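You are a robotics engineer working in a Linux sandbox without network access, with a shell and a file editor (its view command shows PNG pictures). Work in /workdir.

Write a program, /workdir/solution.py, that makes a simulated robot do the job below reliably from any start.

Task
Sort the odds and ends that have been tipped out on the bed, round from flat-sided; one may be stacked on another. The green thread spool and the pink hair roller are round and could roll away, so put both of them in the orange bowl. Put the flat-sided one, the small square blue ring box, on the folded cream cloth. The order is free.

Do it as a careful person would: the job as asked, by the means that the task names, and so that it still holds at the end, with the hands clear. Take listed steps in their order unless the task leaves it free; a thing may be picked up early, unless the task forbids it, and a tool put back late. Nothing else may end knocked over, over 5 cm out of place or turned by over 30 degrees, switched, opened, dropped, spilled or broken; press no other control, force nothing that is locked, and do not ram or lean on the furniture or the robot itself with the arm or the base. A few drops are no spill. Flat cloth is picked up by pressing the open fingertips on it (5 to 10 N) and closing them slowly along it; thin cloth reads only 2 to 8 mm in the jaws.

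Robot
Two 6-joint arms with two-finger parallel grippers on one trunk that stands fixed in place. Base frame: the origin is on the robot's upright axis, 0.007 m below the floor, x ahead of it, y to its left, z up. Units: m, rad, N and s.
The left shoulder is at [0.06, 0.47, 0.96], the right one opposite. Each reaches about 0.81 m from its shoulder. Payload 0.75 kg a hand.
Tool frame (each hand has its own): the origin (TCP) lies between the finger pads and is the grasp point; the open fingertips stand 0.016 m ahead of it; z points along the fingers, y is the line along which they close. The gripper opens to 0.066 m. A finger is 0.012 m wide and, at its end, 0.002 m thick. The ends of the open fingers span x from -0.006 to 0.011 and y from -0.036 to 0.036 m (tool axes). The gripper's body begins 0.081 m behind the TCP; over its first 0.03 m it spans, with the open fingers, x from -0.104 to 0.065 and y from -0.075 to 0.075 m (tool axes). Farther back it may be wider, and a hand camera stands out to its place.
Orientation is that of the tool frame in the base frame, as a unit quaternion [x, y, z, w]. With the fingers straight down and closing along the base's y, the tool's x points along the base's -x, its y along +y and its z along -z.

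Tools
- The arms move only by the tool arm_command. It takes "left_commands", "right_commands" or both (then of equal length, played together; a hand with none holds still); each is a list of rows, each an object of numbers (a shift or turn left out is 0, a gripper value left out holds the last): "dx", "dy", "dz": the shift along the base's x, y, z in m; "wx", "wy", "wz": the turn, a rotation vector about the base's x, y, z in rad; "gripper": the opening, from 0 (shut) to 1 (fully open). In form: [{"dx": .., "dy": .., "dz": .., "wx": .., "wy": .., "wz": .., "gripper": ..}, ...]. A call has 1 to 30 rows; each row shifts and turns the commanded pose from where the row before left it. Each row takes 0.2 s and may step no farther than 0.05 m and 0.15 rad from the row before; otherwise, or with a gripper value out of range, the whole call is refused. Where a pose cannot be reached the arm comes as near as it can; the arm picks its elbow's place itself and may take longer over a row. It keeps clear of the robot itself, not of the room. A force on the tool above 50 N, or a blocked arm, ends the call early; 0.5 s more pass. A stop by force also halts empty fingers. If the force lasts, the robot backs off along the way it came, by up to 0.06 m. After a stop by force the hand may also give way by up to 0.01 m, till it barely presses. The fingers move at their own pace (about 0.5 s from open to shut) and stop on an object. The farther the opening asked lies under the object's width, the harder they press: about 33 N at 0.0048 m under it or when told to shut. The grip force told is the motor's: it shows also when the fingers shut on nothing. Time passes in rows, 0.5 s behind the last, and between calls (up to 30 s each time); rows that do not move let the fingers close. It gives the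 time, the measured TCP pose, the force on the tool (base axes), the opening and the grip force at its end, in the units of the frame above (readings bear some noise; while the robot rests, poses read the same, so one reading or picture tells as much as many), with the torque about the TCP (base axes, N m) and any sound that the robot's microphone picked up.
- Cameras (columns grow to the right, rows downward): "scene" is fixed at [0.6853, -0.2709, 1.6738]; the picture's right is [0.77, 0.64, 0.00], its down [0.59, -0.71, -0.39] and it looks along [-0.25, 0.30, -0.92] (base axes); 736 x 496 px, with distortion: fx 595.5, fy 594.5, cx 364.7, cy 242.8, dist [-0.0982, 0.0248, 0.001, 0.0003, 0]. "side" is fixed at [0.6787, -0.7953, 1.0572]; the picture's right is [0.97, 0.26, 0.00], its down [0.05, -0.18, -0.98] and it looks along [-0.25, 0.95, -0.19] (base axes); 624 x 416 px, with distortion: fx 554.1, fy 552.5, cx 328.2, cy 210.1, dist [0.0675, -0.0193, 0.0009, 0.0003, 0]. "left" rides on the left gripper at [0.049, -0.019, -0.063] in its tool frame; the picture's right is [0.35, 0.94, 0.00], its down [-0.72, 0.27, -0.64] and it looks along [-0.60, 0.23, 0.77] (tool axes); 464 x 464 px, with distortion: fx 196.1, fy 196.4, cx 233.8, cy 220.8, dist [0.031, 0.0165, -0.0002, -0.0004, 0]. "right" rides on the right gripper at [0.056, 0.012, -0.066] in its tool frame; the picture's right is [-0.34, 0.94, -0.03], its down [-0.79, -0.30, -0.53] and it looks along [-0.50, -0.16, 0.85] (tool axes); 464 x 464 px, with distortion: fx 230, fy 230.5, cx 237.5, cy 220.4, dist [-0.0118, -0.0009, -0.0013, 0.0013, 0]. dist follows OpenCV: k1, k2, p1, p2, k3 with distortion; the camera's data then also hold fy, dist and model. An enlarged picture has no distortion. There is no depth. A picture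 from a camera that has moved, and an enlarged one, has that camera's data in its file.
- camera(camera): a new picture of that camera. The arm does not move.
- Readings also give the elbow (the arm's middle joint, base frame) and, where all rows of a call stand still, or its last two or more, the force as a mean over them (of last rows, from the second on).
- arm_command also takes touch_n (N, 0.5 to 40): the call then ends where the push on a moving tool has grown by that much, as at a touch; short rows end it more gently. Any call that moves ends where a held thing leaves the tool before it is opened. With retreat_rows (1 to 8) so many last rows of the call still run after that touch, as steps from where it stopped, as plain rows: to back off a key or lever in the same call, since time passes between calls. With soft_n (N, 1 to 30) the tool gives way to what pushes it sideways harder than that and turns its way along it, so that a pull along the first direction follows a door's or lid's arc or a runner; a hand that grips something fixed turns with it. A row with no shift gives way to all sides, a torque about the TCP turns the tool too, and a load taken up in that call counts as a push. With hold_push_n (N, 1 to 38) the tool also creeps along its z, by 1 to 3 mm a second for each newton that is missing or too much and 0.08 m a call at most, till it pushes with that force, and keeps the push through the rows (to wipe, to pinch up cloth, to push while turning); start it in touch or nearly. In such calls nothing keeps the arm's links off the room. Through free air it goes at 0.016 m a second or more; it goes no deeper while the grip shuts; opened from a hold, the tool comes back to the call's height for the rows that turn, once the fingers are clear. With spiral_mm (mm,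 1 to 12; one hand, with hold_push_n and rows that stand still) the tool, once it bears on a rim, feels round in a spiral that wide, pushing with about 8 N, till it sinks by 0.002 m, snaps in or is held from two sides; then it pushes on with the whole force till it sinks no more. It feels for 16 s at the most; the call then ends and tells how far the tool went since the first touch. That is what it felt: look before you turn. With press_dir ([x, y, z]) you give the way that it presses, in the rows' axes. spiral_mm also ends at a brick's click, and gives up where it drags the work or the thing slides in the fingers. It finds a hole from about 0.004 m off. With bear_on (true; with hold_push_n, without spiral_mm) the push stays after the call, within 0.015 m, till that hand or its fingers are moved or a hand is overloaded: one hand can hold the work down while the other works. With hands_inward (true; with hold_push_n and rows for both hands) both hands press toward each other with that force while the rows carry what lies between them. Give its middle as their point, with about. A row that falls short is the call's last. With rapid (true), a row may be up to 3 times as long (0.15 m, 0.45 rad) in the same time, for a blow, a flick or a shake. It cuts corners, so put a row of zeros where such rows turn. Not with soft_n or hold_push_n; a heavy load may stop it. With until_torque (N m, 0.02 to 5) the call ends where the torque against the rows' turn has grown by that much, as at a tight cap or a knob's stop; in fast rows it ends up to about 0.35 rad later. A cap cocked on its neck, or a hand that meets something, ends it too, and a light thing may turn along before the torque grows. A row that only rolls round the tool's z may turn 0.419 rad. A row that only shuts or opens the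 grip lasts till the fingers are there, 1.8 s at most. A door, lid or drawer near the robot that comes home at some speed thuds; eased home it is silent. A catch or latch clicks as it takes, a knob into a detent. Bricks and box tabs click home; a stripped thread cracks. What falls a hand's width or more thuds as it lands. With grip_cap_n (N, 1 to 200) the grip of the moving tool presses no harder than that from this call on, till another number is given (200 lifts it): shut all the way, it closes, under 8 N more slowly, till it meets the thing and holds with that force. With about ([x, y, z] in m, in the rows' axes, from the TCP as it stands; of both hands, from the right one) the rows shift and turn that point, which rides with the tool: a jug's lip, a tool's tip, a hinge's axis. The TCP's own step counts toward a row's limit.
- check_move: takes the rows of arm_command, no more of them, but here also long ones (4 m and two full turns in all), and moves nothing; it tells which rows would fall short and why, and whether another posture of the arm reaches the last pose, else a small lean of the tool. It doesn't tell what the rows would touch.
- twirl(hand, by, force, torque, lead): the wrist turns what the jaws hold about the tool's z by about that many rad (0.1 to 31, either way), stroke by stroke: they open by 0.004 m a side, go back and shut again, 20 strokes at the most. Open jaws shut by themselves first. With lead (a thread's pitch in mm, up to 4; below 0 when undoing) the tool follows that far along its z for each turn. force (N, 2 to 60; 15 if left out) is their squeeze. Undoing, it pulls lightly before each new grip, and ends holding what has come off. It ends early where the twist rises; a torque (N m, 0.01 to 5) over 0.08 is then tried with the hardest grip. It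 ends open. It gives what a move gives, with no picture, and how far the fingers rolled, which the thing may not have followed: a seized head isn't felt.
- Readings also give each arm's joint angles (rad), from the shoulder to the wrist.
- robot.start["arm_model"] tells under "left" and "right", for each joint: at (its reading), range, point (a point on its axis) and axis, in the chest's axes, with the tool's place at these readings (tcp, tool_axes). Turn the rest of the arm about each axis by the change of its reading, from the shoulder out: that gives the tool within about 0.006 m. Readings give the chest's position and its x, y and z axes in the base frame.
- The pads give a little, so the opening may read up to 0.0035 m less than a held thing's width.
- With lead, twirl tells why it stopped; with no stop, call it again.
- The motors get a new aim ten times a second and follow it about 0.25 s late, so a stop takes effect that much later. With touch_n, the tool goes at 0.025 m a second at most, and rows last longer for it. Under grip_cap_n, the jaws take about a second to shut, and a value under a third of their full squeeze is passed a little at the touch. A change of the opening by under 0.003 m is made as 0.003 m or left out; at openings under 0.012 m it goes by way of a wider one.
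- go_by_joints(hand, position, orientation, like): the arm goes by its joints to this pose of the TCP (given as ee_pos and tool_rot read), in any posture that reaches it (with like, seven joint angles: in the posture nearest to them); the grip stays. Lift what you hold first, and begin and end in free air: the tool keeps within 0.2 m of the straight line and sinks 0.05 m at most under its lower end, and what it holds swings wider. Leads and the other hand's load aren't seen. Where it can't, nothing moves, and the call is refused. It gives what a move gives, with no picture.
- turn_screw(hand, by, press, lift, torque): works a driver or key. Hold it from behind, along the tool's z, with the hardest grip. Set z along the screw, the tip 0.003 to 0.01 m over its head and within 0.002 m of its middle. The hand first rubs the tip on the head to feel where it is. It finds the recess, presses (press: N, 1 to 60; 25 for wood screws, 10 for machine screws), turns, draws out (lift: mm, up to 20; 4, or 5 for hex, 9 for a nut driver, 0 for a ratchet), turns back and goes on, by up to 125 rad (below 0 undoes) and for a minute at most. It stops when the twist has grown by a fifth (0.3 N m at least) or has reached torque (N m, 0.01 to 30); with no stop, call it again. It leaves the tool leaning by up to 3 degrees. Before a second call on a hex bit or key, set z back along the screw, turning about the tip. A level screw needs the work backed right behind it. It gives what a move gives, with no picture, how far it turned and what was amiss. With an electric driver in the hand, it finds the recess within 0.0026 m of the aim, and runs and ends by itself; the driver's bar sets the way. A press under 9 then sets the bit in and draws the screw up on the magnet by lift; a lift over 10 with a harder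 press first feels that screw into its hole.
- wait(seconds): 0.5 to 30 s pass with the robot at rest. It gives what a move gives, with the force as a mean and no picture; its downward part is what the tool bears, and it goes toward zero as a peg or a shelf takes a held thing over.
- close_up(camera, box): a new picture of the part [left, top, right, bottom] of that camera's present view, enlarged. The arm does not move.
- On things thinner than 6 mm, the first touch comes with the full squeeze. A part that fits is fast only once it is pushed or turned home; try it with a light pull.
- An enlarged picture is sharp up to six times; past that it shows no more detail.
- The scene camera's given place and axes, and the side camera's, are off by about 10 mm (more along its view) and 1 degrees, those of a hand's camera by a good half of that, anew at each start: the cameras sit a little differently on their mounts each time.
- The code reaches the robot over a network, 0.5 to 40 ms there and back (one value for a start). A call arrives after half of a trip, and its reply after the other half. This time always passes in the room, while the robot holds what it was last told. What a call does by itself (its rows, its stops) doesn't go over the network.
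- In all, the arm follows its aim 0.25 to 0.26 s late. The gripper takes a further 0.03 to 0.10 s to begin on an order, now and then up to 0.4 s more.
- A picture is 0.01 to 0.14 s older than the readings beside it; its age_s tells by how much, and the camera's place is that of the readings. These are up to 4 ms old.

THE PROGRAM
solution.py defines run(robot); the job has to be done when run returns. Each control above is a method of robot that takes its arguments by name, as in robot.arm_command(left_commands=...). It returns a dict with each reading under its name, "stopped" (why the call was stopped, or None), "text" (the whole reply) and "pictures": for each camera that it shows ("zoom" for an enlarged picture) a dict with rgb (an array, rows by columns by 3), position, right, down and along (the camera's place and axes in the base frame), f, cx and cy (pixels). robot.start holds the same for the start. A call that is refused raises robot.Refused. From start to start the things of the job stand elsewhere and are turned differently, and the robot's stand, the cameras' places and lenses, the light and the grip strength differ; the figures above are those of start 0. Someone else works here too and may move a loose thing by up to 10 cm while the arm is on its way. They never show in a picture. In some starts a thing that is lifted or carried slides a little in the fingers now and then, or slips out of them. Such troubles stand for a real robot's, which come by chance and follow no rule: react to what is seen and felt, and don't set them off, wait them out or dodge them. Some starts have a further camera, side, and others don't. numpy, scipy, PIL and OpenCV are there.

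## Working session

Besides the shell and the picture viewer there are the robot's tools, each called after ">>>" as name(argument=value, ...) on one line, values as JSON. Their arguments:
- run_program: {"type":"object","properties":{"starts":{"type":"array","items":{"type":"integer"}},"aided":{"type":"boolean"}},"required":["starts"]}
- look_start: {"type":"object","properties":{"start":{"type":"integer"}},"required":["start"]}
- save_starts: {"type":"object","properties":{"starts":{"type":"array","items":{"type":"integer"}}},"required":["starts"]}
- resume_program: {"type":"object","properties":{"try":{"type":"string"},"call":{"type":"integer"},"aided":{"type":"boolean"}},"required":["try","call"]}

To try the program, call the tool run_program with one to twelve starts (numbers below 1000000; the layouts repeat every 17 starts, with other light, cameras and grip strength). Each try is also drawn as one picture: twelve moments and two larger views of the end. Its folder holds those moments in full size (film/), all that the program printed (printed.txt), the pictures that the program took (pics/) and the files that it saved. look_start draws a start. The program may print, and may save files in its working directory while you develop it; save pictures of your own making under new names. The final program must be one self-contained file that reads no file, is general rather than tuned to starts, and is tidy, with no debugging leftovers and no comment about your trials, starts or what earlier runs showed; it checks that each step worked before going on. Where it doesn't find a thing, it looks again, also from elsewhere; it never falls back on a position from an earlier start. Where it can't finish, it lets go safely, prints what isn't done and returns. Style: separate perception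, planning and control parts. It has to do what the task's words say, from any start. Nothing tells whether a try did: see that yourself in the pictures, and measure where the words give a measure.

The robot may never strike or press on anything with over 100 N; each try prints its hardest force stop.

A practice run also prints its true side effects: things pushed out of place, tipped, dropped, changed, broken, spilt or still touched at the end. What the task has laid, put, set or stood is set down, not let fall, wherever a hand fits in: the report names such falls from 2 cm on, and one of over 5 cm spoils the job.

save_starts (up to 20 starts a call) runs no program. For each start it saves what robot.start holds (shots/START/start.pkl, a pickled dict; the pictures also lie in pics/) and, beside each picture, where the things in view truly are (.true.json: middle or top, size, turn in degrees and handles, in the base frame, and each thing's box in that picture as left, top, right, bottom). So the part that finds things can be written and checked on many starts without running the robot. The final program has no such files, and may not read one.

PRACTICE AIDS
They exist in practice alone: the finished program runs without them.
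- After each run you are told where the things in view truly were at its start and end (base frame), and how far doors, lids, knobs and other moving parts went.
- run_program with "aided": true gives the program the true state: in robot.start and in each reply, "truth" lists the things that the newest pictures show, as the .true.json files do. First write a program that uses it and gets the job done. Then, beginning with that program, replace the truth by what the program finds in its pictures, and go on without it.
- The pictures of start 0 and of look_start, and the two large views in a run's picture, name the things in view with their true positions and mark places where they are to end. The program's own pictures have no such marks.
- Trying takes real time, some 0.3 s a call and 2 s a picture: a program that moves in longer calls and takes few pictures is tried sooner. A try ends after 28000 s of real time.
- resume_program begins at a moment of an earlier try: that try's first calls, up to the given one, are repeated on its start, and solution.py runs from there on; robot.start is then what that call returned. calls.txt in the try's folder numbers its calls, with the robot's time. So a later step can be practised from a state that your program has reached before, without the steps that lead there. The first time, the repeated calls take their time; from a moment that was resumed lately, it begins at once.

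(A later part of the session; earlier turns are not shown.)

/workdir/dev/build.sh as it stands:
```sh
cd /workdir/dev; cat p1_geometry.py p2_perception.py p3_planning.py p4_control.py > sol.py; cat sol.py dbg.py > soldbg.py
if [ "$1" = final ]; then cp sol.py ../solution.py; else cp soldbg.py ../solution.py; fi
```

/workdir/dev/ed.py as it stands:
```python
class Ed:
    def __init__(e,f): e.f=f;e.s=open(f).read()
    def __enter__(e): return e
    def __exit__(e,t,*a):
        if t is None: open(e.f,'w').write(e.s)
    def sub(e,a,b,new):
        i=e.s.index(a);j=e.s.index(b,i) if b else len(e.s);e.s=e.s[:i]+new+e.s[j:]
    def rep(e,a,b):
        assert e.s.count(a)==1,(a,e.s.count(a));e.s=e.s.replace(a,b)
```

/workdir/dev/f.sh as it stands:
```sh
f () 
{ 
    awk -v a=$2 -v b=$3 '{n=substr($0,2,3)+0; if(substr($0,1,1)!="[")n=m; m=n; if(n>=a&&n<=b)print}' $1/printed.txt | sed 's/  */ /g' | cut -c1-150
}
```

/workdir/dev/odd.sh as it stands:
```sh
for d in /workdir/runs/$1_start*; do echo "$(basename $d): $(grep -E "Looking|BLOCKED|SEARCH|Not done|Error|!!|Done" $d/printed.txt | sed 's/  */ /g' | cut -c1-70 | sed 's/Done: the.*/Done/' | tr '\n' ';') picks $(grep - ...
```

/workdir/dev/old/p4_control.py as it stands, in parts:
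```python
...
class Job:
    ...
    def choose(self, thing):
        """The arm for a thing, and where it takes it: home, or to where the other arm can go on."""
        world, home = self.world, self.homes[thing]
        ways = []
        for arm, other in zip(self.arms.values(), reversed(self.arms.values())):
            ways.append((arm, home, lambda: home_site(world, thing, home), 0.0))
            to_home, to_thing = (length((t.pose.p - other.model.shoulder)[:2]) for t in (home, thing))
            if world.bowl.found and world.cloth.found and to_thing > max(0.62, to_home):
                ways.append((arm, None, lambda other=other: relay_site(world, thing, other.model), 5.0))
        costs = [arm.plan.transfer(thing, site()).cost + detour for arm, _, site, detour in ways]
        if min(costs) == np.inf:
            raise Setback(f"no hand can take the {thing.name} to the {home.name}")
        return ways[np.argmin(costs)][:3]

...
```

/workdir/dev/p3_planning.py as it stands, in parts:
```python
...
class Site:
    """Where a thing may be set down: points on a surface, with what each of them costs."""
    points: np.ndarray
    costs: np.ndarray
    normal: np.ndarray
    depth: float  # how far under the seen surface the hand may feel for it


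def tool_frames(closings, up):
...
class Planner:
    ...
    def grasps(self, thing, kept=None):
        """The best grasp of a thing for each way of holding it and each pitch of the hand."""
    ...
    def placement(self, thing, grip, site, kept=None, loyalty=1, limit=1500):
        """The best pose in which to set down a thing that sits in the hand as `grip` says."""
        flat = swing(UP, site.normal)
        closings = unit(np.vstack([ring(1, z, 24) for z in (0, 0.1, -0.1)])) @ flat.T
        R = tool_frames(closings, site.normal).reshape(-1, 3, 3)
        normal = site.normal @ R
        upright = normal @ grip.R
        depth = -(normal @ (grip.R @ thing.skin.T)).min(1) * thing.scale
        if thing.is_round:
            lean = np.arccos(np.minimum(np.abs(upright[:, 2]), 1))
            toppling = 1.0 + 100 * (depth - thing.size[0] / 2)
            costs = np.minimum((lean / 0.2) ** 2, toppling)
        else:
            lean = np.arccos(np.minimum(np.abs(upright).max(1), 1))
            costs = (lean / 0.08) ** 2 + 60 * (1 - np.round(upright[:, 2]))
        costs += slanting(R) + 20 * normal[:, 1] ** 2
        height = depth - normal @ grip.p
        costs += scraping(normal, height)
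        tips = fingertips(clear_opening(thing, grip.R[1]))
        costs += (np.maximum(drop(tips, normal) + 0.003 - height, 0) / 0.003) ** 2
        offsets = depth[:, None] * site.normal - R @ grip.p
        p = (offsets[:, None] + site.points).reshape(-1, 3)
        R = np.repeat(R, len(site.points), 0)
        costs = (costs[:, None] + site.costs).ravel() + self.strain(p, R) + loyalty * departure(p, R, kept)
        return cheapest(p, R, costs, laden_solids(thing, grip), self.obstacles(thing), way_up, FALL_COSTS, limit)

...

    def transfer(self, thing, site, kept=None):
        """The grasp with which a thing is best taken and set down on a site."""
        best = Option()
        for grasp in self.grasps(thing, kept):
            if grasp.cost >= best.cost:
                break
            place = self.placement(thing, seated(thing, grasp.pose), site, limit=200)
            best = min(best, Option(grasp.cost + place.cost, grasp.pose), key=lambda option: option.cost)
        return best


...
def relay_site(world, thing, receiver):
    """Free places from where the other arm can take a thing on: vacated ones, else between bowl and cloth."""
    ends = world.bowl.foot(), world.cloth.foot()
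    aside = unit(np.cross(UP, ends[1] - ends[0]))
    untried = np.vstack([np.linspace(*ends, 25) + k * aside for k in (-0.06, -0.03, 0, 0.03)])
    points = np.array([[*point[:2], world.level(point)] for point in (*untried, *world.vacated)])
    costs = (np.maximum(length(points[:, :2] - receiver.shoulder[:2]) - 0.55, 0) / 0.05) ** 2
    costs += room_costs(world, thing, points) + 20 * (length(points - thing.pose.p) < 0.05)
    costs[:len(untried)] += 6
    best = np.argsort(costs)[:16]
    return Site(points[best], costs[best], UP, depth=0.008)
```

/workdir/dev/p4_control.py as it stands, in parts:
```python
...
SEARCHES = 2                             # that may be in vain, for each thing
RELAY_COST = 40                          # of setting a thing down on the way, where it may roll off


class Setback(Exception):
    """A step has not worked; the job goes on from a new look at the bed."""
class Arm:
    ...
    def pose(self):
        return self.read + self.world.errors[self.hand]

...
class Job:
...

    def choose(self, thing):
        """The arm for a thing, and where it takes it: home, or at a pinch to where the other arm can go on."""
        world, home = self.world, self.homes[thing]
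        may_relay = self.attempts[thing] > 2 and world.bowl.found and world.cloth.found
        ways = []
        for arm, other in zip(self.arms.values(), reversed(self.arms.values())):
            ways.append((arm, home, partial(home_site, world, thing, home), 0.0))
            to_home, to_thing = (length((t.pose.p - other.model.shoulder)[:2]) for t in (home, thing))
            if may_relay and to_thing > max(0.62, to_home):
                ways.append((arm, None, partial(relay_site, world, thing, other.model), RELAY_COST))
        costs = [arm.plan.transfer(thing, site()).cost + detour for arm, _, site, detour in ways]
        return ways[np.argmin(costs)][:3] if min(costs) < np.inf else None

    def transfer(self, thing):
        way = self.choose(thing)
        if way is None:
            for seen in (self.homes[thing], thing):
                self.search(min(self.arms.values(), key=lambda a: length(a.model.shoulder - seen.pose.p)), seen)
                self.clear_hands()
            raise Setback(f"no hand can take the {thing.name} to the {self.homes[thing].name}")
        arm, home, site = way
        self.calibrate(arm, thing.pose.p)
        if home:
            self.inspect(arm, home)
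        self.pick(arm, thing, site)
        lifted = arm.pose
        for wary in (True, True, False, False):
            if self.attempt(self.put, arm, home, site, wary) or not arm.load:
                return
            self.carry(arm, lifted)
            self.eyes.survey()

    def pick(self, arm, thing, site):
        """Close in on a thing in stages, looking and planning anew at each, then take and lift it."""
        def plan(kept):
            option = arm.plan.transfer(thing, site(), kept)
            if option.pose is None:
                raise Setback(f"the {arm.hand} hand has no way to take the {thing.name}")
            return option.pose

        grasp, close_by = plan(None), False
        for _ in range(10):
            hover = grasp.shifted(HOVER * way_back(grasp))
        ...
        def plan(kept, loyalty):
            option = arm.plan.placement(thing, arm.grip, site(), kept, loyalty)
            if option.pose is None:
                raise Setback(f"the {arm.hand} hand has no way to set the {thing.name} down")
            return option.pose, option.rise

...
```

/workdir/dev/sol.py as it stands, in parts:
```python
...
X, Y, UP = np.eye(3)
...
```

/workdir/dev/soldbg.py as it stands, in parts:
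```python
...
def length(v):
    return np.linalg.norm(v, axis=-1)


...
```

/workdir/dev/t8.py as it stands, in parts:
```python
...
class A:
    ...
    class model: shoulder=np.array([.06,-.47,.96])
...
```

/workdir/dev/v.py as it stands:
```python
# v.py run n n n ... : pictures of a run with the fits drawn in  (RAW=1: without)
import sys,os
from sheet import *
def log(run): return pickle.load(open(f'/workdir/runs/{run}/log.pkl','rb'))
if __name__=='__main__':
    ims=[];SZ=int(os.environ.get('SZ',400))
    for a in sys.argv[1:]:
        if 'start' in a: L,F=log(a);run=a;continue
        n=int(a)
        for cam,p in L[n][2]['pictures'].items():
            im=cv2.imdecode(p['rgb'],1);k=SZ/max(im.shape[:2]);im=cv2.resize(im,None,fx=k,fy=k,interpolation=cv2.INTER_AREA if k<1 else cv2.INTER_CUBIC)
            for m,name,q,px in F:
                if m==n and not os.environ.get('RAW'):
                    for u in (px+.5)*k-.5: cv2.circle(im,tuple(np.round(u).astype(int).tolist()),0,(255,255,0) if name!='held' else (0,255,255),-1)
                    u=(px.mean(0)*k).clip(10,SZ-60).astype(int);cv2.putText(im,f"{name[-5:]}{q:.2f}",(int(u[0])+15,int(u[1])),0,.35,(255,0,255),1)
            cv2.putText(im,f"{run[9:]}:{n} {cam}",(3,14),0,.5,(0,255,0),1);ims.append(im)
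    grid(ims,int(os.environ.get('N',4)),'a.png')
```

View /workdir/view/a.png

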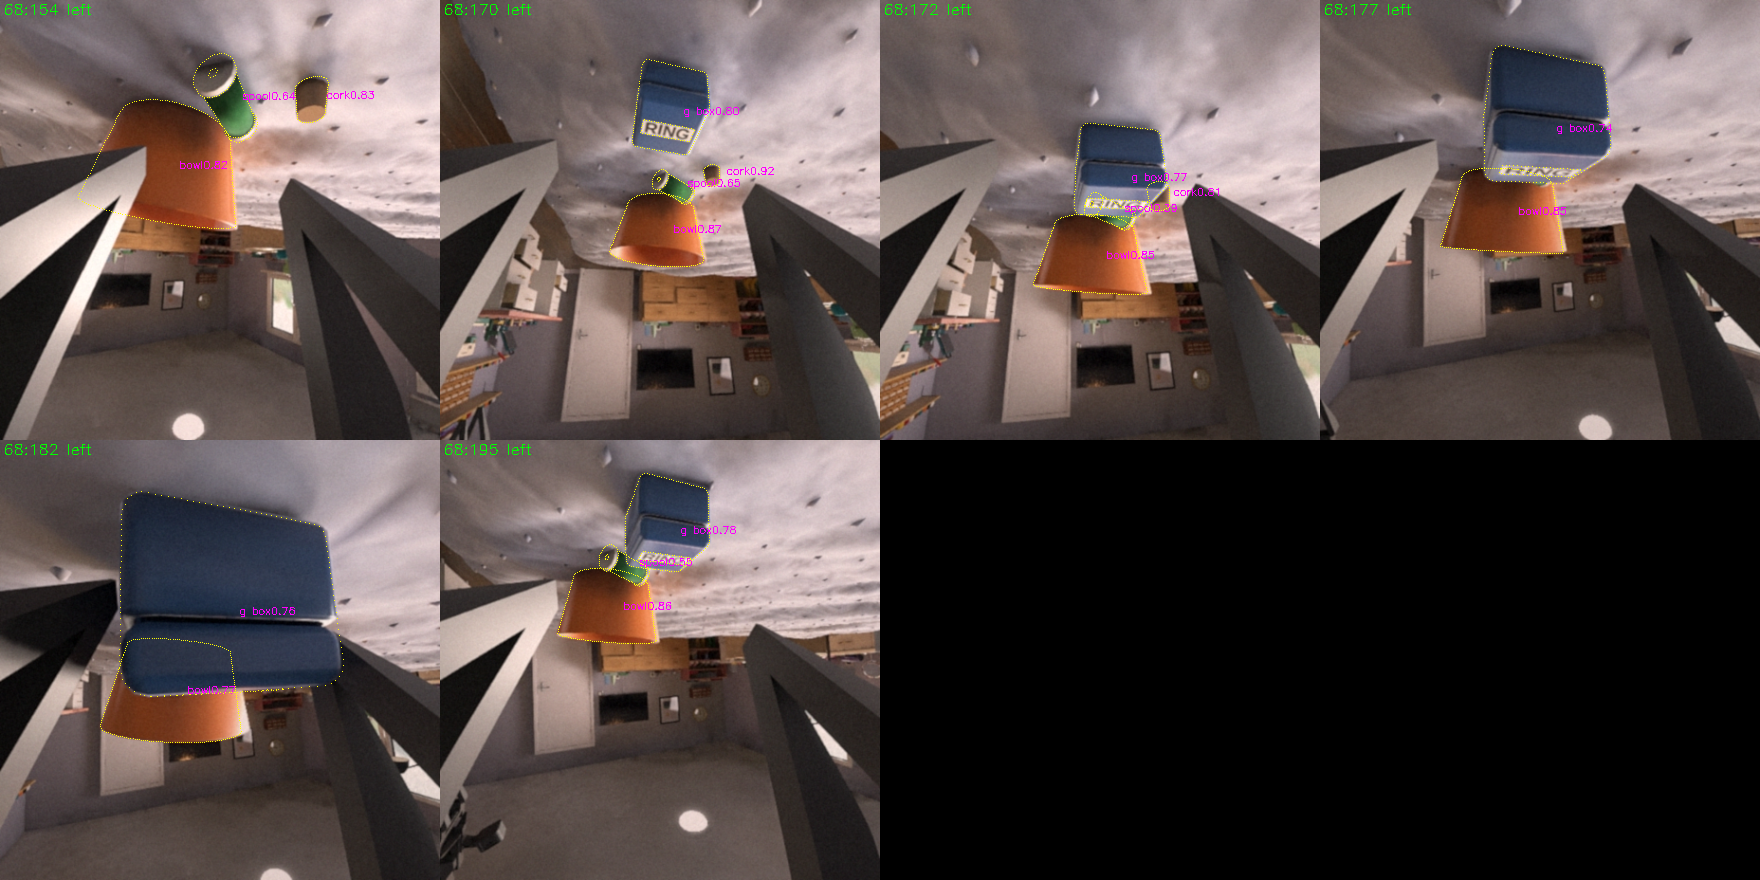

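```bash
cd /workdir/dev; PYTHONPATH=. python - <<'E'
from ed import Ed
with Ed('p4_control.py') as e:
    e.rep('''RELAY_COST = 40                          # of setting a thing down on the way, where it may roll off
''','')
    e.sub('    def choose(self','    def transfer(self','''    def choose(self, thing):
        """The arm for a thing, and where it takes it: home, or to where the other arm can go on.

        A round thing may roll away on the bed, so it is set down there only as a last resort.
        """
        world, home = self.world, self.homes[thing]
        may_relay = world.bowl.found and world.cloth.found and (self.attempts[thing] > 2 or not thing.is_round)
        ways = []
        for arm, other in zip(self.arms.values(), reversed(self.arms.values())):
            ways.append((arm, home, partial(home_site, world, thing, home), 0))
            to_home, to_thing = (length((t.pose.p - other.model.shoulder)[:2]) for t in (home, thing))
            if may_relay and to_thing > 0.62 and to_home < 0.72:
                ways.append((arm, None, partial(relay_site, world, thing, other.model), 40 if thing.is_round else 6))
        costs = [arm.plan.transfer(thing, site()).cost + detour for arm, _, site, detour in ways]
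        return ways[np.argmin(costs)][:3] if min(costs) < np.inf else None

''')
    e.rep('''        def plan(kept):
            option = arm.plan.transfer(thing, site(), kept)
            if option.pose is None:
                raise Setback(f"the {arm.hand} hand has no way to take the {thing.name}")
            return option.pose

        grasp, close_by = plan(None), False
''','''        def plan(kept):
            option = arm.plan.transfer(thing, site(), kept)
            if option.cost > first.cost + 10:
                raise Setback(f"the {thing.name} is harder to take than it seemed")
            return option.pose

        grasp, close_by = first.pose, False
''')
    e.rep('def pick(self, arm, thing, site):','def pick(self, arm, thing, site, first):')
    e.rep('''        costs = [arm.plan.transfer(thing, site()).cost + detour for arm, _, site, detour in ways]
        return ways[np.argmin(costs)][:3] if min(costs) < np.inf else None
''','''        grasps = [arm.plan.transfer(thing, site()) for arm, _, site, _ in ways]
        best = np.argmin([grasp.cost + detour for grasp, (*_, detour) in zip(grasps, ways)])
        return (*ways[best][:3], grasps[best])
''')
    e.rep('''        way = self.choose(thing)
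        if way is None:
''','''        arm, home, site, grasp = self.choose(thing)
        if grasp.pose is None:
''')
    e.rep('''        arm, home, site = way
''','')
    e.rep('self.pick(arm, thing, site)','self.pick(arm, thing, site, grasp)')
    e.rep('''The arm for a thing, and where it takes it: home, or to where the other arm can go on.''','''The arm for a thing, where it takes it (home, or to where the other arm can go on), and the grasp.''')
with Ed('p3_planning.py') as e:
    e.rep('''    depth: float  # how far under the seen surface the hand may feel for it
''','''    depth: float      # how far under the seen surface the hand may feel for it
    care: float = 1.0  # how much it matters that a round thing stays as it is set down
'''.replace('depth: float      #','depth: float       #'))
    e.rep('costs = np.minimum((lean / 0.2) ** 2, toppling)','costs = site.care * np.minimum((lean / 0.2) ** 2, toppling)')
    e.rep('UP, depth=0.008)','UP, depth=0.014, care=6.0)')
E
sh build.sh; sed -n '/    def choose(self/,/    def straddle/p' p4_control.py
```

```text
    def choose(self, thing):
        """The arm for a thing, where it takes it (home, or to where the other arm can go on), and the grasp.

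        A round thing may roll away on the bed, so it is set down there only as a last resort.
        """
        world, home = self.world, self.homes[thing]
        may_relay = world.bowl.found and world.cloth.found and (self.attempts[thing] > 2 or not thing.is_round)
        ways = []
        for arm, other in zip(self.arms.values(), reversed(self.arms.values())):
            ways.append((arm, home, partial(home_site, world, thing, home), 0))
            to_home, to_thing = (length((t.pose.p - other.model.shoulder)[:2]) for t in (home, thing))
            if may_relay and to_thing > 0.62 and to_home < 0.72:
                ways.append((arm, None, partial(relay_site, world, thing, other.model), 40 if thing.is_round else 6))
        grasps = [arm.plan.transfer(thing, site()) for arm, _, site, _ in ways]
        best = np.argmin([grasp.cost + detour for grasp, (*_, detour) in zip(grasps, ways)])
        return (*ways[best][:3], grasps[best])

    def transfer(self, thing):
        arm, home, site, grasp = self.choose(thing)
        if grasp.pose is None:
            for seen in (self.homes[thing], thing):
                self.search(min(self.arms.values(), key=lambda a: length(a.model.shoulder - seen.pose.p)), seen)
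                self.clear_hands()
            raise Setback(f"no hand can take the {thing.name} to the {self.homes[thing].name}")
        self.calibrate(arm, thing.pose.p)
        if home:
            self.inspect(arm, home)
        self.pick(arm, thing, site, grasp)
        lifted = arm.pose
        for wary in (True, True, False, False):
            if self.attempt(self.put, arm, home, site, wary) or not arm.load:
                return
            self.carry(arm, lifted)
            self.eyes.survey()

    def pick(self, arm, thing, site, first):
        """Close in on a thing in stages, looking and planning anew at each, then take and lift it."""
        def plan(kept):
            option = arm.plan.transfer(thing, site(), kept)
            if option.cost > first.cost + 10:
                raise Setback(f"the {thing.name} is harder to take than it seemed")
            return option.pose

        grasp, close_by = first.pose, False
        for _ in range(10):
            hover = grasp.shifted(HOVER * way_back(grasp))
            opening = clear_opening(thing, seated(thing, grasp).R[1])
            arm.set_opening(opening)
            if close_by:
                arm.settle(hover, 1.5 * SLOW, within=0.004)
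            else:
                arm.travel(arm.model.drawn_in(hover.shifted(0.08 * way_back(grasp)), 0.015))
            surprise = self.track(arm, thing, grasp)
            planned, grasp = grasp, plan(grasp)
            if close_by and surprise < 0.005 and grasp.is_near(planned, 0.006, 0.12):
                if self.straddle(arm, thing, grasp):
                    break
                arm.plan.failed.append(grasp)
                arm.withdraw(way_back)
                planned, grasp = grasp, plan(grasp)
            close_by = grasp.is_near(planned, 0.02, 0.4)
        else:
            raise Setback(f"the hand does not come round the {thing.name}")
        grip = seated(thing, arm.pose)
        arm.set_opening(0.0)
        if not EMPTY < arm.opening < thing.width(grip.R[1]) + 0.006:
            arm.plan.failed.append(grasp)
            arm.set_opening(opening)
            raise Setback(f"the fingers have missed the {thing.name}")
        arm.load, arm.grip, arm.taken_at, thing.found = thing, grip, arm.pose, False
        self.world.vacated.append(thing.pose.p)
        arm.withdraw(way_back, 0.035)

    def straddle(self, arm, thing, grasp):
```

>>> run_program(starts=[68,2001,2002,2003,2004,2005,2006,2007,2008,2009,2010,2011], aided=true)

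```text
start 68: the program ran to its end; ended at 171 s after 147 calls; force stops 0; side effects: none; picture: runs/016_start68/film.png
truly, at the start (base frame, m): thread spool middle [0.55, 0.02, 0.785], turned 3.0 degrees; drip bowl middle [0.607, -0.213, 0.74], turned 3.0 degrees; hair roller middle [0.549, -0.044, 0.744], turned -41.0 degrees; ring box middle [0.552, 0.02, 0.729], turned 3.0 degrees; polishing cloth middle [0.577, 0.212, 0.72], turned 3.0 degrees; ring box lid middle [0.55, 0.019, 0.749], turned to -0.0 degrees (shut 0.0, open 100.0)
truly, at the end (base frame, m): thread spool middle [0.621, -0.219, 0.727], turned -43.0 degrees; drip bowl middle [0.607, -0.213, 0.74], turned 3.0 degrees; hair roller middle [0.592, -0.194, 0.729], turned 20.0 degrees; ring box middle [0.576, 0.206, 0.738], turned 14.0 degrees; polishing cloth middle [0.577, 0.212, 0.72], turned 3.0 degrees
truly, parts that move: ring box lid turns from 0 (shut) to 100 (open) degrees: -0 at the start, -0 to -0 on the way, -0 at the end

start 2001: the simulator could not run this start; take another

start 2002: the program ran to its end; ended at 166 s after 148 calls; force stops 0; side effects: none; picture: runs/016_start2002/film.png
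truly, at the start (base frame, m): thread spool middle [0.458, -0.066, 0.784], turned 1.0 degrees; drip bowl middle [0.485, -0.294, 0.738], turned -11.0 degrees; hair roller middle [0.466, -0.14, 0.742], turned -159.0 degrees; ring box middle [0.459, -0.066, 0.728], turned -1.0 degrees; polishing cloth middle [0.501, 0.123, 0.719], turned -1.0 degrees; ring box lid middle [0.458, -0.067, 0.748], turned to -0.0 degrees (shut 0.0, open 100.0); cork middle [0.573, -0.165, 0.715], turned 34.0 degrees
truly, at the end (base frame, m): thread spool middle [0.461, -0.308, 0.722], turned 75.0 degrees; drip bowl middle [0.485, -0.294, 0.738], turned -11.0 degrees; hair roller middle [0.514, -0.294, 0.73], turned 153.0 degrees; ring box middle [0.501, 0.111, 0.737], turned 44.0 degrees; polishing cloth middle [0.501, 0.123, 0.719], turned -1.0 degrees
truly, parts that move: ring box lid turns from 0 (shut) to 100 (open) degrees: -0 at the start, -0 to -0 on the way, -0 at the end

start 2003: the program ran to its end; ended at 165 s after 144 calls; force stops 0; side effects: none; picture: runs/016_start2003/film.png
truly, at the start (base frame, m): thread spool middle [0.411, -0.105, 0.785], turned 9.0 degrees; drip bowl middle [0.48, -0.334, 0.74], turned 6.0 degrees; hair roller middle [0.425, -0.184, 0.743], turned 177.0 degrees; ring box middle [0.412, -0.104, 0.729], turned 7.0 degrees; polishing cloth middle [0.436, 0.094, 0.721], turned 10.0 degrees; ring box lid middle [0.411, -0.105, 0.75], turned to -0.0 degrees (shut 0.0, open 100.0); cork middle [0.513, -0.214, 0.715], turned 52.0 degrees
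truly, at the end (base frame, m): thread spool middle [0.469, -0.34, 0.725], turned 15.0 degrees; drip bowl middle [0.48, -0.334, 0.74], turned 6.0 degrees; hair roller middle [0.505, -0.324, 0.731], turned -178.0 degrees; ring box middle [0.425, 0.08, 0.738], turned -32.0 degrees; polishing cloth middle [0.436, 0.094, 0.721], turned 10.0 degrees
truly, parts that move: ring box lid turns from 0 (shut) to 100 (open) degrees: -0 at the start, -0 to -0 on the way, -0 at the end

start 2004: the program ran to its end; ended at 187 s after 163 calls; force stops 0; side effects: none; picture: runs/016_start2004/film.png
truly, at the start (base frame, m): thread spool middle [0.485, -0.052, 0.781], turned 9.0 degrees; drip bowl middle [0.548, -0.282, 0.735], turned 5.0 degrees; hair roller middle [0.47, -0.129, 0.738], turned -55.0 degrees; ring box middle [0.487, -0.051, 0.725], turned 6.0 degrees; polishing cloth middle [0.502, 0.142, 0.716], turned 6.0 degrees; ring box lid middle [0.485, -0.052, 0.745], turned to -0.0 degrees (shut 0.0, open 100.0); cork middle [0.603, -0.125, 0.712], turned 26.0 degrees
truly, at the end (base frame, m): thread spool middle [0.571, -0.282, 0.723], turned -39.0 degrees; drip bowl middle [0.548, -0.282, 0.735], turned 5.0 degrees; hair roller middle [0.521, -0.266, 0.723], turned -126.0 degrees; ring box middle [0.505, 0.133, 0.735], turned 39.0 degrees; polishing cloth middle [0.502, 0.142, 0.716], turned 6.0 degrees
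truly, parts that move: ring box lid turns from 0 (shut) to 100 (open) degrees: -0 at the start, -0 to -0 on the way, -0 at the end

start 2005: the program ran to its end; ended at 181 s after 157 calls; force stops 0; side effects: none; picture: runs/016_start2005/film.png
truly, at the start (base frame, m): thread spool middle [0.428, -0.037, 0.768], turned 5.0 degrees; drip bowl middle [0.491, -0.262, 0.723], turned 18.0 degrees; hair roller middle [0.417, -0.12, 0.725], turned 121.0 degrees; ring box middle [0.43, -0.037, 0.712], turned 5.0 degrees; polishing cloth middle [0.451, 0.156, 0.704], turned 5.0 degrees; cork middle [0.546, -0.122, 0.699], turned -30.0 degrees; ring box lid middle [0.429, -0.037, 0.732], turned to -0.0 degrees (shut 0.0, open 100.0)
truly, at the end (base frame, m): thread spool middle [0.467, -0.275, 0.707], turned 92.0 degrees; drip bowl middle [0.491, -0.262, 0.723], turned 18.0 degrees; hair roller middle [0.51, -0.236, 0.716], turned 142.0 degrees; ring box middle [0.449, 0.15, 0.722], turned 14.0 degrees; polishing cloth middle [0.451, 0.156, 0.704], turned 5.0 degrees
truly, parts that move: ring box lid turns from 0 (shut) to 100 (open) degrees: -0 at the start, -0 to -0 on the way, -0 at the end

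start 2006: the program ran to its end; ended at 190 s after 149 calls; force stops 0; side effects: none; picture: runs/016_start2006/film.png
truly, at the start (base frame, m): thread spool middle [0.551, 0.02, 0.785], turned 6.0 degrees; drip bowl middle [0.608, -0.213, 0.74], turned 5.0 degrees; hair roller middle [0.549, -0.044, 0.744], turned -41.0 degrees; ring box middle [0.551, 0.02, 0.729], turned 3.0 degrees; polishing cloth middle [0.577, 0.212, 0.72], turned 3.0 degrees; ring box lid middle [0.55, 0.019, 0.749], turned to -0.0 degrees (shut 0.0, open 100.0); cork middle [0.638, -0.072, 0.715], turned -9.0 degrees
truly, at the end (base frame, m): thread spool middle [0.616, -0.22, 0.726], turned -22.0 degrees; drip bowl middle [0.609, -0.213, 0.74], turned 5.0 degrees; hair roller middle [0.596, -0.199, 0.729], turned -3.0 degrees; ring box middle [0.577, 0.202, 0.738], turned 11.0 degrees; polishing cloth middle [0.577, 0.212, 0.72], turned 3.0 degrees
truly, parts that move: ring box lid turns from 0 (shut) to 100 (open) degrees: -0 at the start, -0 to -0 on the way, -0 at the end

start 2007: the program ran to its end; ended at 170 s after 148 calls; force stops 0; side effects: none; picture: runs/016_start2007/film.png
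truly, at the start (base frame, m): thread spool middle [0.447, -0.082, 0.786], turned 4.0 degrees; drip bowl middle [0.504, -0.311, 0.741], turned 1.0 degrees; hair roller middle [0.445, -0.166, 0.743], turned -142.0 degrees; ring box middle [0.449, -0.082, 0.73], turned 4.0 degrees; polishing cloth middle [0.474, 0.11, 0.721], turned 4.0 degrees; ring box lid middle [0.448, -0.082, 0.75], turned to -0.0 degrees (shut 0.0, open 100.0); cork middle [0.542, -0.165, 0.716], turned -12.0 degrees
truly, at the end (base frame, m): thread spool middle [0.477, -0.325, 0.724], turned -47.0 degrees; drip bowl middle [0.504, -0.311, 0.741], turned 1.0 degrees; hair roller middle [0.516, -0.298, 0.732], turned -135.0 degrees; ring box middle [0.466, 0.097, 0.738], turned -32.0 degrees; polishing cloth middle [0.472, 0.111, 0.721], turned 4.0 degrees
truly, parts that move: ring box lid turns from 0 (shut) to 100 (open) degrees: -0 at the start, -0 to -0 on the way, -0 at the end

start 2008: the program ran to its end; ended at 171 s after 146 calls; force stops 0; side effects: none; picture: runs/016_start2008/film.png
truly, at the start (base frame, m): thread spool middle [0.418, -0.138, 0.787], turned -5.0 degrees; drip bowl middle [0.423, -0.369, 0.742], turned -13.0 degrees; hair roller middle [0.45, -0.202, 0.746], turned 95.0 degrees; ring box middle [0.419, -0.138, 0.732], turned -7.0 degrees; polishing cloth middle [0.478, 0.046, 0.723], turned -7.0 degrees; cork middle [0.521, -0.206, 0.719], turned -7.0 degrees; ring box lid middle [0.418, -0.138, 0.752], turned to -0.0 degrees (shut 0.0, open 100.0)
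truly, at the end (base frame, m): thread spool middle [0.39, -0.392, 0.723], turned -12.0 degrees; drip bowl middle [0.423, -0.369, 0.742], turned -13.0 degrees; hair roller middle [0.44, -0.369, 0.732], turned 7.0 degrees; ring box middle [0.47, 0.037, 0.74], turned -31.0 degrees; polishing cloth middle [0.477, 0.047, 0.723], turned -7.0 degrees
truly, parts that move: ring box lid turns from 0 (shut) to 100 (open) degrees: -0 at the start, -0 to -0 on the way, -0 at the end

start 2009: the program ran to its end; ended at 183 s after 153 calls; force stops 0; side effects: none; picture: runs/016_start2009/film.png
truly, at the start (base frame, m): thread spool middle [0.397, -0.135, 0.781], turned -4.0 degrees; drip bowl middle [0.414, -0.369, 0.736], turned -15.0 degrees; hair roller middle [0.361, -0.213, 0.738], turned -106.0 degrees; ring box middle [0.398, -0.135, 0.725], turned -6.0 degrees; polishing cloth middle [0.453, 0.05, 0.717], turned -6.0 degrees; ring box lid middle [0.397, -0.136, 0.746], turned to -0.0 degrees (shut 0.0, open 100.0); cork middle [0.499, -0.224, 0.713], turned 31.0 degrees
truly, at the end (base frame, m): thread spool middle [0.405, -0.384, 0.721], turned 3.0 degrees; drip bowl middle [0.414, -0.369, 0.736], turned -15.0 degrees; hair roller middle [0.413, -0.347, 0.726], turned 93.0 degrees; ring box middle [0.443, 0.037, 0.734], turned -30.0 degrees; polishing cloth middle [0.453, 0.05, 0.717], turned -6.0 degrees
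truly, parts that move: ring box lid turns from 0 (shut) to 100 (open) degrees: -0 at the start, -0 to -0 on the way, -0 at the end

start 2010: the program ran to its end; ended at 180 s after 150 calls; force stops 0; side effects: none; picture: runs/016_start2010/film.png
truly, at the start (base frame, m): thread spool middle [0.414, -0.122, 0.78], turned -3.0 degrees; drip bowl middle [0.434, -0.359, 0.735], turned -4.0 degrees; hair roller middle [0.388, -0.199, 0.738], turned -132.0 degrees; ring box middle [0.415, -0.121, 0.725], turned -6.0 degrees; polishing cloth middle [0.471, 0.064, 0.716], turned -6.0 degrees; ring box lid middle [0.413, -0.121, 0.745], turned to -0.0 degrees (shut 0.0, open 100.0); cork middle [0.505, -0.212, 0.711], turned -18.0 degrees
truly, at the end (base frame, m): thread spool middle [0.416, -0.361, 0.72], turned -140.0 degrees; drip bowl middle [0.435, -0.359, 0.736], turned -4.0 degrees; hair roller middle [0.463, -0.36, 0.727], turned 174.0 degrees; ring box middle [0.455, 0.052, 0.732], turned -44.0 degrees; polishing cloth middle [0.47, 0.065, 0.716], turned -5.0 degrees
truly, parts that move: ring box lid turns from 0 (shut) to 100 (open) degrees: -0 at the start, -0 to -0 on the way, -0 at the end

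start 2011: the program ran to its end; ended at 166 s after 141 calls; force stops 0; side effects: none; picture: runs/016_start2011/film.png
truly, at the start (base frame, m): thread spool middle [0.45, -0.121, 0.774], turned 0.0 degrees; drip bowl middle [0.471, -0.358, 0.728], turned -3.0 degrees; hair roller middle [0.453, -0.191, 0.733], turned 104.0 degrees; ring box middle [0.451, -0.121, 0.718], turned -3.0 degrees; polishing cloth middle [0.498, 0.067, 0.71], turned -3.0 degrees; ring box lid middle [0.449, -0.121, 0.739], turned to -0.0 degrees (shut 0.0, open 100.0); cork middle [0.557, -0.237, 0.705], turned -4.0 degrees
truly, at the end (base frame, m): thread spool middle [0.447, -0.373, 0.712], turned 12.0 degrees; drip bowl middle [0.471, -0.358, 0.728], turned -3.0 degrees; hair roller middle [0.471, -0.325, 0.72], turned 140.0 degrees; ring box middle [0.487, 0.054, 0.727], turned -30.0 degrees; polishing cloth middle [0.496, 0.068, 0.71], turned -3.0 degrees
truly, parts that move: ring box lid turns from 0 (shut) to 100 (open) degrees: -0 at the start, -0 to -0 on the way, -0 at the end
```

```bash
cd /workdir; sh dev/odd.sh 016
```

```text
016_start2002: Done; picks 3 bad 0 miss 3
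016_start2003: Done; picks 3 bad 0 miss 1
016_start2004: Looking again: the bowl is not where it was;Looking again: the bowl is not where it was;Done; picks 3 bad 0 miss 2
016_start2005: Done; picks 3 bad 7 miss 1
016_start2006: Done; picks 3 bad 13 miss 2
016_start2007: Done; picks 3 bad 3 miss 2
016_start2008: Done; picks 3 bad 0 miss 0
016_start2009: [116 145.8] BLOCKED True 4,-4,29;Done; picks 3 bad 4 miss 0
016_start2010: Done; picks 3 bad 1 miss 0
016_start2011: Done; picks 3 bad 1 miss 1
016_start68: Done; picks 3 bad 0 miss 1
```

```bash
cd /workdir; grep -nE "PUT|MISS|Looking|bowl +q" runs/016_start2004/printed.txt | sed 's/  */ /g' | cut -c1-120 | head -40; . dev/f.sh; f runs/016_start2009 110 128 | grep -v "see \(right\|left\|scene\) \(cork\|roller\|cloth\|bowl\|spool\)" | grep -v "jaws 0.066" | cut -c1-150
```

```text
7:[ 5 6.5] see scene bowl q0.92 p 549,-282,723 z 15,-5,99 s1.00 err 1,0,-12 MOVED 
20:[ 14 18.8] see right bowl q0.69 p 542,-281,733 z 9,-8,99 s1.00 err -6,1,-2 
24:[ 16 20.4] see right bowl q0.62 p 546,-284,733 z 3,-7,100 s0.99 err -2,-2,-2 
54:[ 28 36.1] PUT right bowl 
63:[ 32 42.1] see right bowl q0.87 p 547,-283,734 z 3,-8,100 s0.98 err -1,-1,-1 
96:[ 56 66.2] see scene bowl q0.92 p 547,-283,734 z 3,-7,100 s0.98 err -1,-1,-1 
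109:[ 63 74.5] see right bowl q0.71 p 546,-283,734 z 1,-8,100 s0.98 err -2,-1,-1 
131:[ 72 87.6] PUT right bowl 
137:[ 76 93.5] MISS bowl [0.38]
141:Looking again: the bowl is not where it was
143:[ 78 97.9] see scene bowl q0.92 p 547,-283,737 z -0,-7,100 s0.98 err -1,-1,2 
148:[ 80 97.9] PUT right bowl 
149:[ 81 97.9] see right bowl q0.74 p 547,-283,737 z -2,-7,100 s0.98 err -1,-1,2 
155:[ 83 103.4] MISS bowl [0.39]
159:Looking again: the bowl is not where it was
161:[ 85 107.8] see scene bowl q0.90 p 547,-283,737 z -2,-7,100 s0.98 err -1,-1,2 
166:[ 87 107.8] PUT right bowl 
167:[ 88 107.8] see right bowl q0.64 p 547,-283,737 z -2,-7,100 s0.98 err -1,-1,2 
173:[ 90 113.3] see right bowl q0.42 p 547,-282,738 z -2,-7,100 s0.98 err -1,-0,3 
201:[110 131.6] see right bowl q0.67 p 548,-282,738 z -4,-8,100 s0.98 err -0,-0,3 
209:[114 137.2] see scene bowl q0.93 p 548,-282,738 z -4,-8,100 s0.98 err -0,-0,3 
235:[130 153.4] see left bowl q0.79 p 547,-281,738 z -3,-7,100 s0.98 err -1,1,3 
242:[132 155.8] see left bowl q0.81 p 548,-281,738 z -4,-7,100 s0.98 err 0,1,3 
251:[137 160.1] see left bowl q0.71 p 549,-281,737 z -6,-7,100 s0.98 err 1,1,2 
256:[139 164.2] PUT left cloth 
257:[140 164.2] see left bowl q0.79 p 549,-281,738 z -6,-8,100 s0.98 err 1,1,3 
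287:[159 185.4] see scene bowl q0.93 p 549,-281,738 z -6,-7,100 s0.98 err 1,1,3 
[110 140.0] move r 386,-167,865 short 3,-2,-3 Fz -2.7 trim 2,0,4 o 0.066
[111 140.0] see right ng box q0.89 p 399,-135,731 z -7,1,100 s0.99 err 1,-0,-2 
[111 140.0] glance r 2,-5,2,3,2,-3 cpu 0.3
[111 140.0] plan right ring box 1.8 tilt 16 q [ 42. 50. 89. 15. 28. -56.] cpu 0.3
[112 142.5] move r 394,-146,787 short 2,1,-2 Fz 4.8 trim 3,1,2 o 0.066
[113 142.5] see right ng box q0.92 p 398,-134,732 z -6,0,100 s0.99 err -1,3,-2 
[113 142.5] glance r 4,-6,2,4,3,-3 cpu 0.2
[113 142.5] plan right ring box 1.7 tilt 15 q [ 42. 50. 89. 16. 29. -56.] cpu 0.3
[114 144.0] move r 395,-145,779 short -0,2,0 Fz 4.6 trim 3,2,2 o 0.066
[115 144.9] move r 396,-142,769 short -0,1,-0 Fz 6.6 trim 3,2,2 o 0.066
[116 145.8] move r 396,-139,759 short -5,-2,-10 Fz 14.3 trim 2,1,2 o 0.066
[116 145.8] BLOCKED True 4,-4,29
[117 147.7] move r 396,-150,817 short 0,-0,0 Fz -7.3 trim 2,1,2 o 0.066
[117 147.7] plan right ring box 4.6 tilt 20 q [ 39. 50. 90. 30. 29. -71.] cpu 0.4
[118 149.7] move r 396,-150,786 short 2,2,1 Fz 3.8 trim 3,2,4 o 0.066
[119 149.7] see right ng box q0.85 p 416,-157,730 z 1,-8,100 s0.99 err -2,-0,-3 MOVED 
[119 149.7] glance r 4,-6,2,4,2,-3 cpu 0.2
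[119 149.7] plan right ring box 3.1 tilt 20 q [ 35. 51. 89. 31. 32. -76.] cpu 0.4
[120 151.5] move r 395,-152,850 short -1,-1,-1 Fz -9.5 trim 2,2,3 o 0.066
[121 152.4] move r 415,-200,859 short 2,-0,-0 Fz -4.4 trim 4,2,2 o 0.066
[122 152.4] see right ng box q0.87 p 419,-161,730 z 2,-8,100 s0.99 err 0,-5,-4 MOVED 
[122 152.4] glance r 4,-4,2,5,2,-2 cpu 0.3
[122 152.4] plan right ring box 2.1 tilt 20 q [ 34. 51. 88. 31. 33. -76.] cpu 0.4
[123 155.1] move r 419,-173,784 short -1,-0,0 Fz 4.8 trim 3,2,3 o 0.066
[124 155.1] see right ng box q0.91 p 418,-156,731 z 2,-10,99 s0.99 err -1,1,-3 
[124 155.1] glance r 6,-6,3,5,3,-3 cpu 0.3
[124 155.1] plan right ring box 2.1 tilt 20 q [ 35. 51. 88. 31. 33. -75.] cpu 0.4
[125 156.7] move r 421,-171,775 short -0,1,1 Fz 5.2 trim 3,2,3 o 0.066
[126 157.6] move r 420,-167,766 short 1,1,0 Fz 5.0 trim 3,2,3 o 0.066
[127 158.6] move r 419,-163,757 short 0,0,-0 Fz 4.3 trim 3,2,3 o 0.066
[128 159.5] move r 419,-159,747 short 0,1,0 Fz 5.2 trim 4,3,3 o 0.066
```

```bash
cd /workdir/dev; SZ=560 N=3 python v.py 016_start2004 14 16 32 63 76 90; grep -h "see scene bowl" ../runs/01[1-6]_start*/printed.txt | grep "^\[  5" | sed 's/  */ /g' | cut -d' ' -f7,11 | tr '\n' ';'
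```

```text
q0.94 -6,-7,100;q0.98 -2,7,100;q0.96 -7,-4,100;q0.78 -7,-8,99;q0.94 -8,1,100;q0.95 -11,-8,99;q0.94 -10,-9,99;q0.83 -7,-9,99;q0.95 -11,-8,99;q0.97 -11,-3,99;q0.96 -8,-7,99;q0.92 -1,-11,99;q0.91 7,-3,100;q0.94 -9,-10,99;q0.98 -2,-7,100;q0.96 -3,-7,100;q0.87 -9,-7,99;q0.98 9,-4,100;q0.97 1,-4,100;q0.91 7,-3,100;q0.92 0,-12,99;q0.91 -0,-12,99;q0.98 9,-4,100;q0.90 0,-12,99;q0.95 -0,-11,99;q0.91 1,-12,99;q0.89 1,-1,100;q0.88 -3,-5,100;q0.87 -7,-8,99;q0.88 -11,-4,99;q0.91 7,-3,100;q0.97 -9,-6,99;q0.83 -8,-8,99;q0.87 -7,-7,99;q0.88 -9,-4,100;q0.98 9,-4,100;q0.96 -6,-1,100;q0.93 -5,-4,100;q0.92 15,-5,99;q0.81 -5,-6,100;q0.88 -10,-7,99;q0.93 -8,-9,99;q0.92 -10,-4,99;q0.96 -9,-6,99;q0.96 -9,-2,100;q0.91 -4,1,100;q0.87 -7,-7,99;
```

View /workdir/view/a.png

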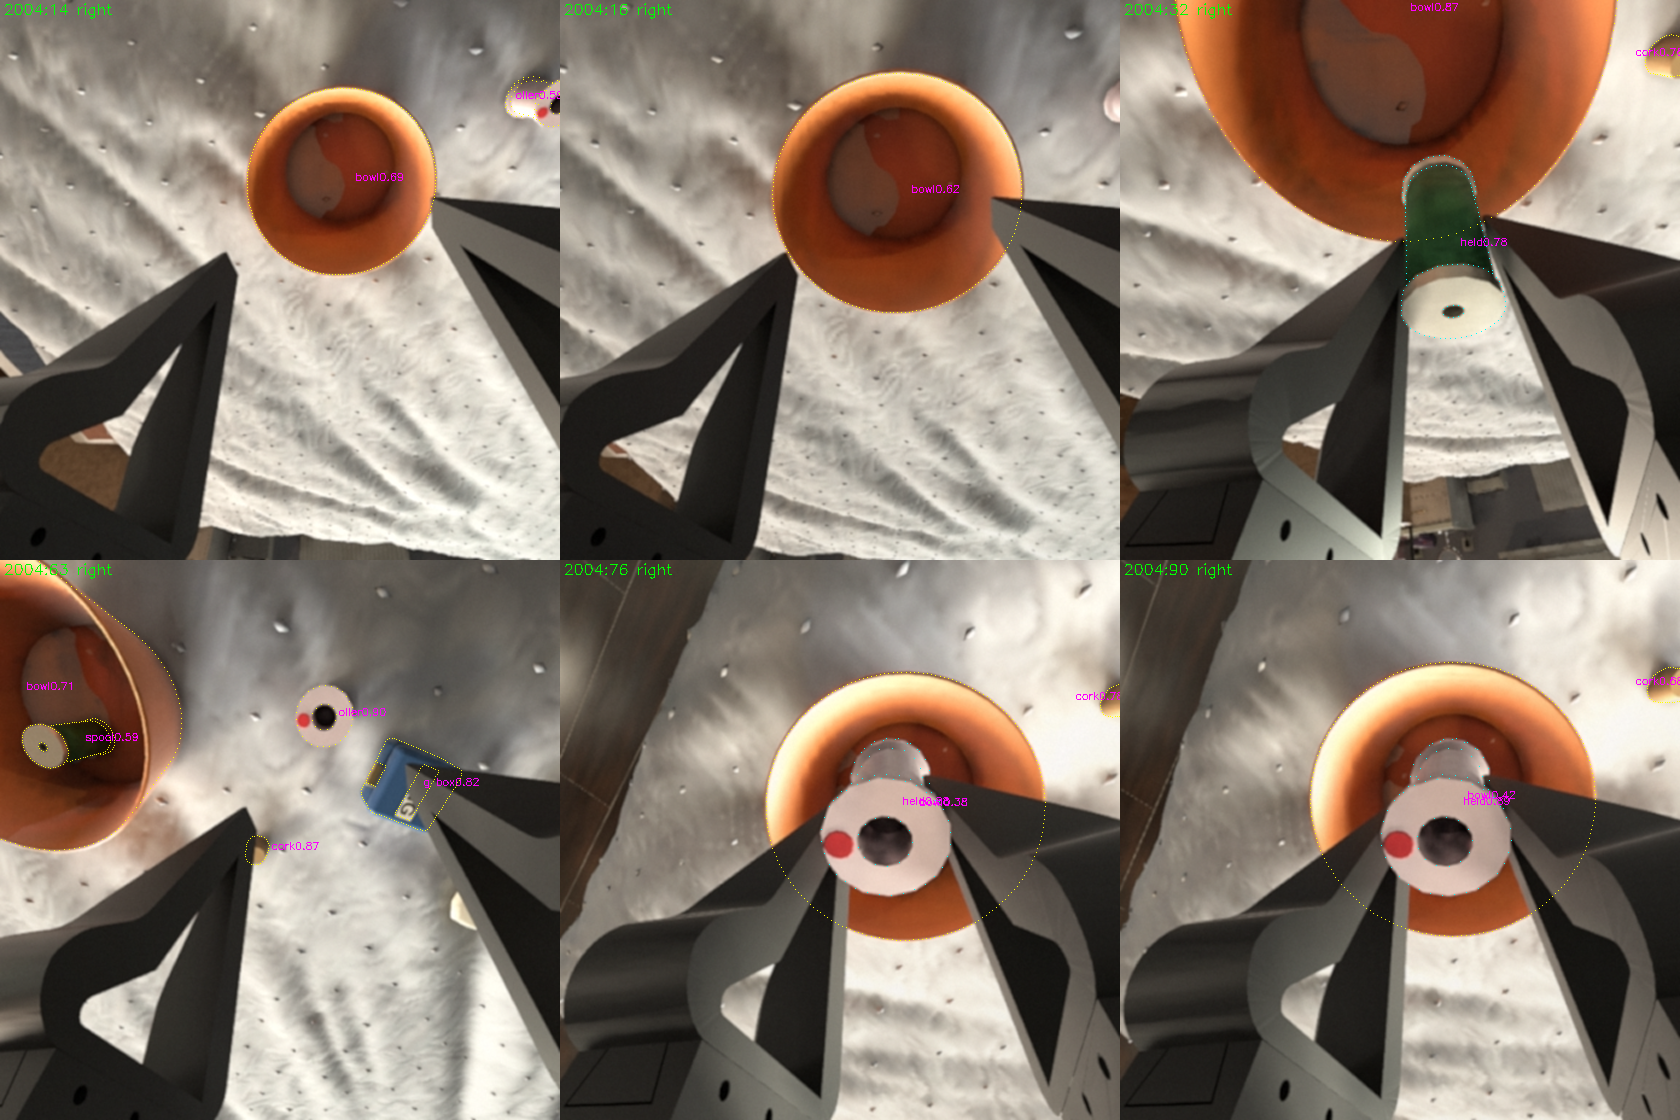

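```bash
cd /workdir/dev; sh build.sh; wc -l sol.py; awk 'length>112{print FILENAME":"FNR": "length}' p1_geometry.py p2_perception.py p3_planning.py p4_control.py | tr '\n' ' '; echo; python -m pyflakes sol.py 2>&1 | head; python - <<'E'
import ast,re,collections
s=open('sol.py').read();t=ast.parse(s)
names=[n.name for n in ast.walk(t) if isinstance(n,(ast.FunctionDef,ast.ClassDef))]+[x.id for n in t.body if isinstance(n,ast.Assign) for x in ast.walk(n.targets[0]) if isinstance(x,ast.Name)]
names+=[n.attr for n in ast.walk(t) if isinstance(n,ast.Attribute) and isinstance(n.ctx,ast.Store)]
print('unused',[n for n in set(names) if len(re.findall(r'\b'+n+r'\b',s))<2 and not n.startswith('__')])
for f in ast.walk(t):
    if isinstance(f,ast.FunctionDef):
        st={x.id for x in ast.walk(f) if isinstance(x,ast.Name) and isinstance(x.ctx,ast.Store)}|{a.arg for a in f.args.args}
        ld={x.id for x in ast.walk(f) if isinstance(x,ast.Name) and isinstance(x.ctx,ast.Load)}
        u=st-ld-{'_','self'}
        if u: print(f.name,u)
        if f.end_lineno-f.lineno>34: print('long',f.name,f.end_lineno-f.lineno)
E
grep -n "print\|open(" sol.py; grep -n -B3 "^# =====" sol.py | grep -v "====" | head -40
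```

```text
1712 sol.py
p2_perception.py:85: 116 p2_perception.py:334: 113 p2_perception.py:563: 113 p3_planning.py:58: 115 p3_planning.py:59: 113 p3_planning.py:104: 113 p3_planning.py:244: 113 p3_planning.py:301: 116 p4_control.py:121: 116 p4_control.py:124: 115 p4_control.py:125: 117 p4_control.py:268: 117 
python3.13: No module named pyflakes
unused []
long fit_mount 35
long fit 35
long pick 36
long put 36
1473:            print(f"Looking again: {trouble}")
1710:        print(f"Not done: {shortcoming}.")
1712:        print("Done: the spool and the roller are in the bowl, the ring box is on the cloth.")
16-HANDS = ("right", "left")
17-X, Y, UP = np.eye(3)
18-
20-# Geometry
--
121-        return np.where(slope < 0, crossing, 0).max(1) < np.where(slope > 0, crossing, 1).min(1)
122-
123-
125-# Models of the hand and of the things
--
242-                 turns(UP, range(0, 180, 15)), turns(UP, [90]), is_round=False, vagueness=3.0, least_shown=0.7)
243-
244-
246-# Perception
--
965-            arm.grip = tool.inverse() @ Pose(eye + (sighting.pose.p - eye) * arm.load.scale, sighting.pose.R)
966-
967-
969-# Planning
--
1289-    return Site(points[best], costs[best], UP, depth=0.014, care=6.0)
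1290-
1291-
1293-# Control
```

```bash
cd /workdir/dev; PYTHONPATH=. python - <<'E'
from ed import Ed
with Ed('p1_geometry.py') as e:
    e.rep('X, Y, UP = np.eye(3)\n\n','X, Y, UP = np.eye(3)\n\n\n')
E
sh build.sh final; cmp sol.py ../solution.py && grep -c "truth\|pickle" ../solution.py; tail -8 ../solution.py; md5sum ../solution.py
```

```text
0


def run(robot):
    shortcomings = Job(robot).run()
    for shortcoming in shortcomings:
        print(f"Not done: {shortcoming}.")
    if not shortcomings:
        print("Done: the spool and the roller are in the bowl, the ring box is on the cloth.")
8099b34f171b53e5d8a89a3267427022  ../solution.py
```

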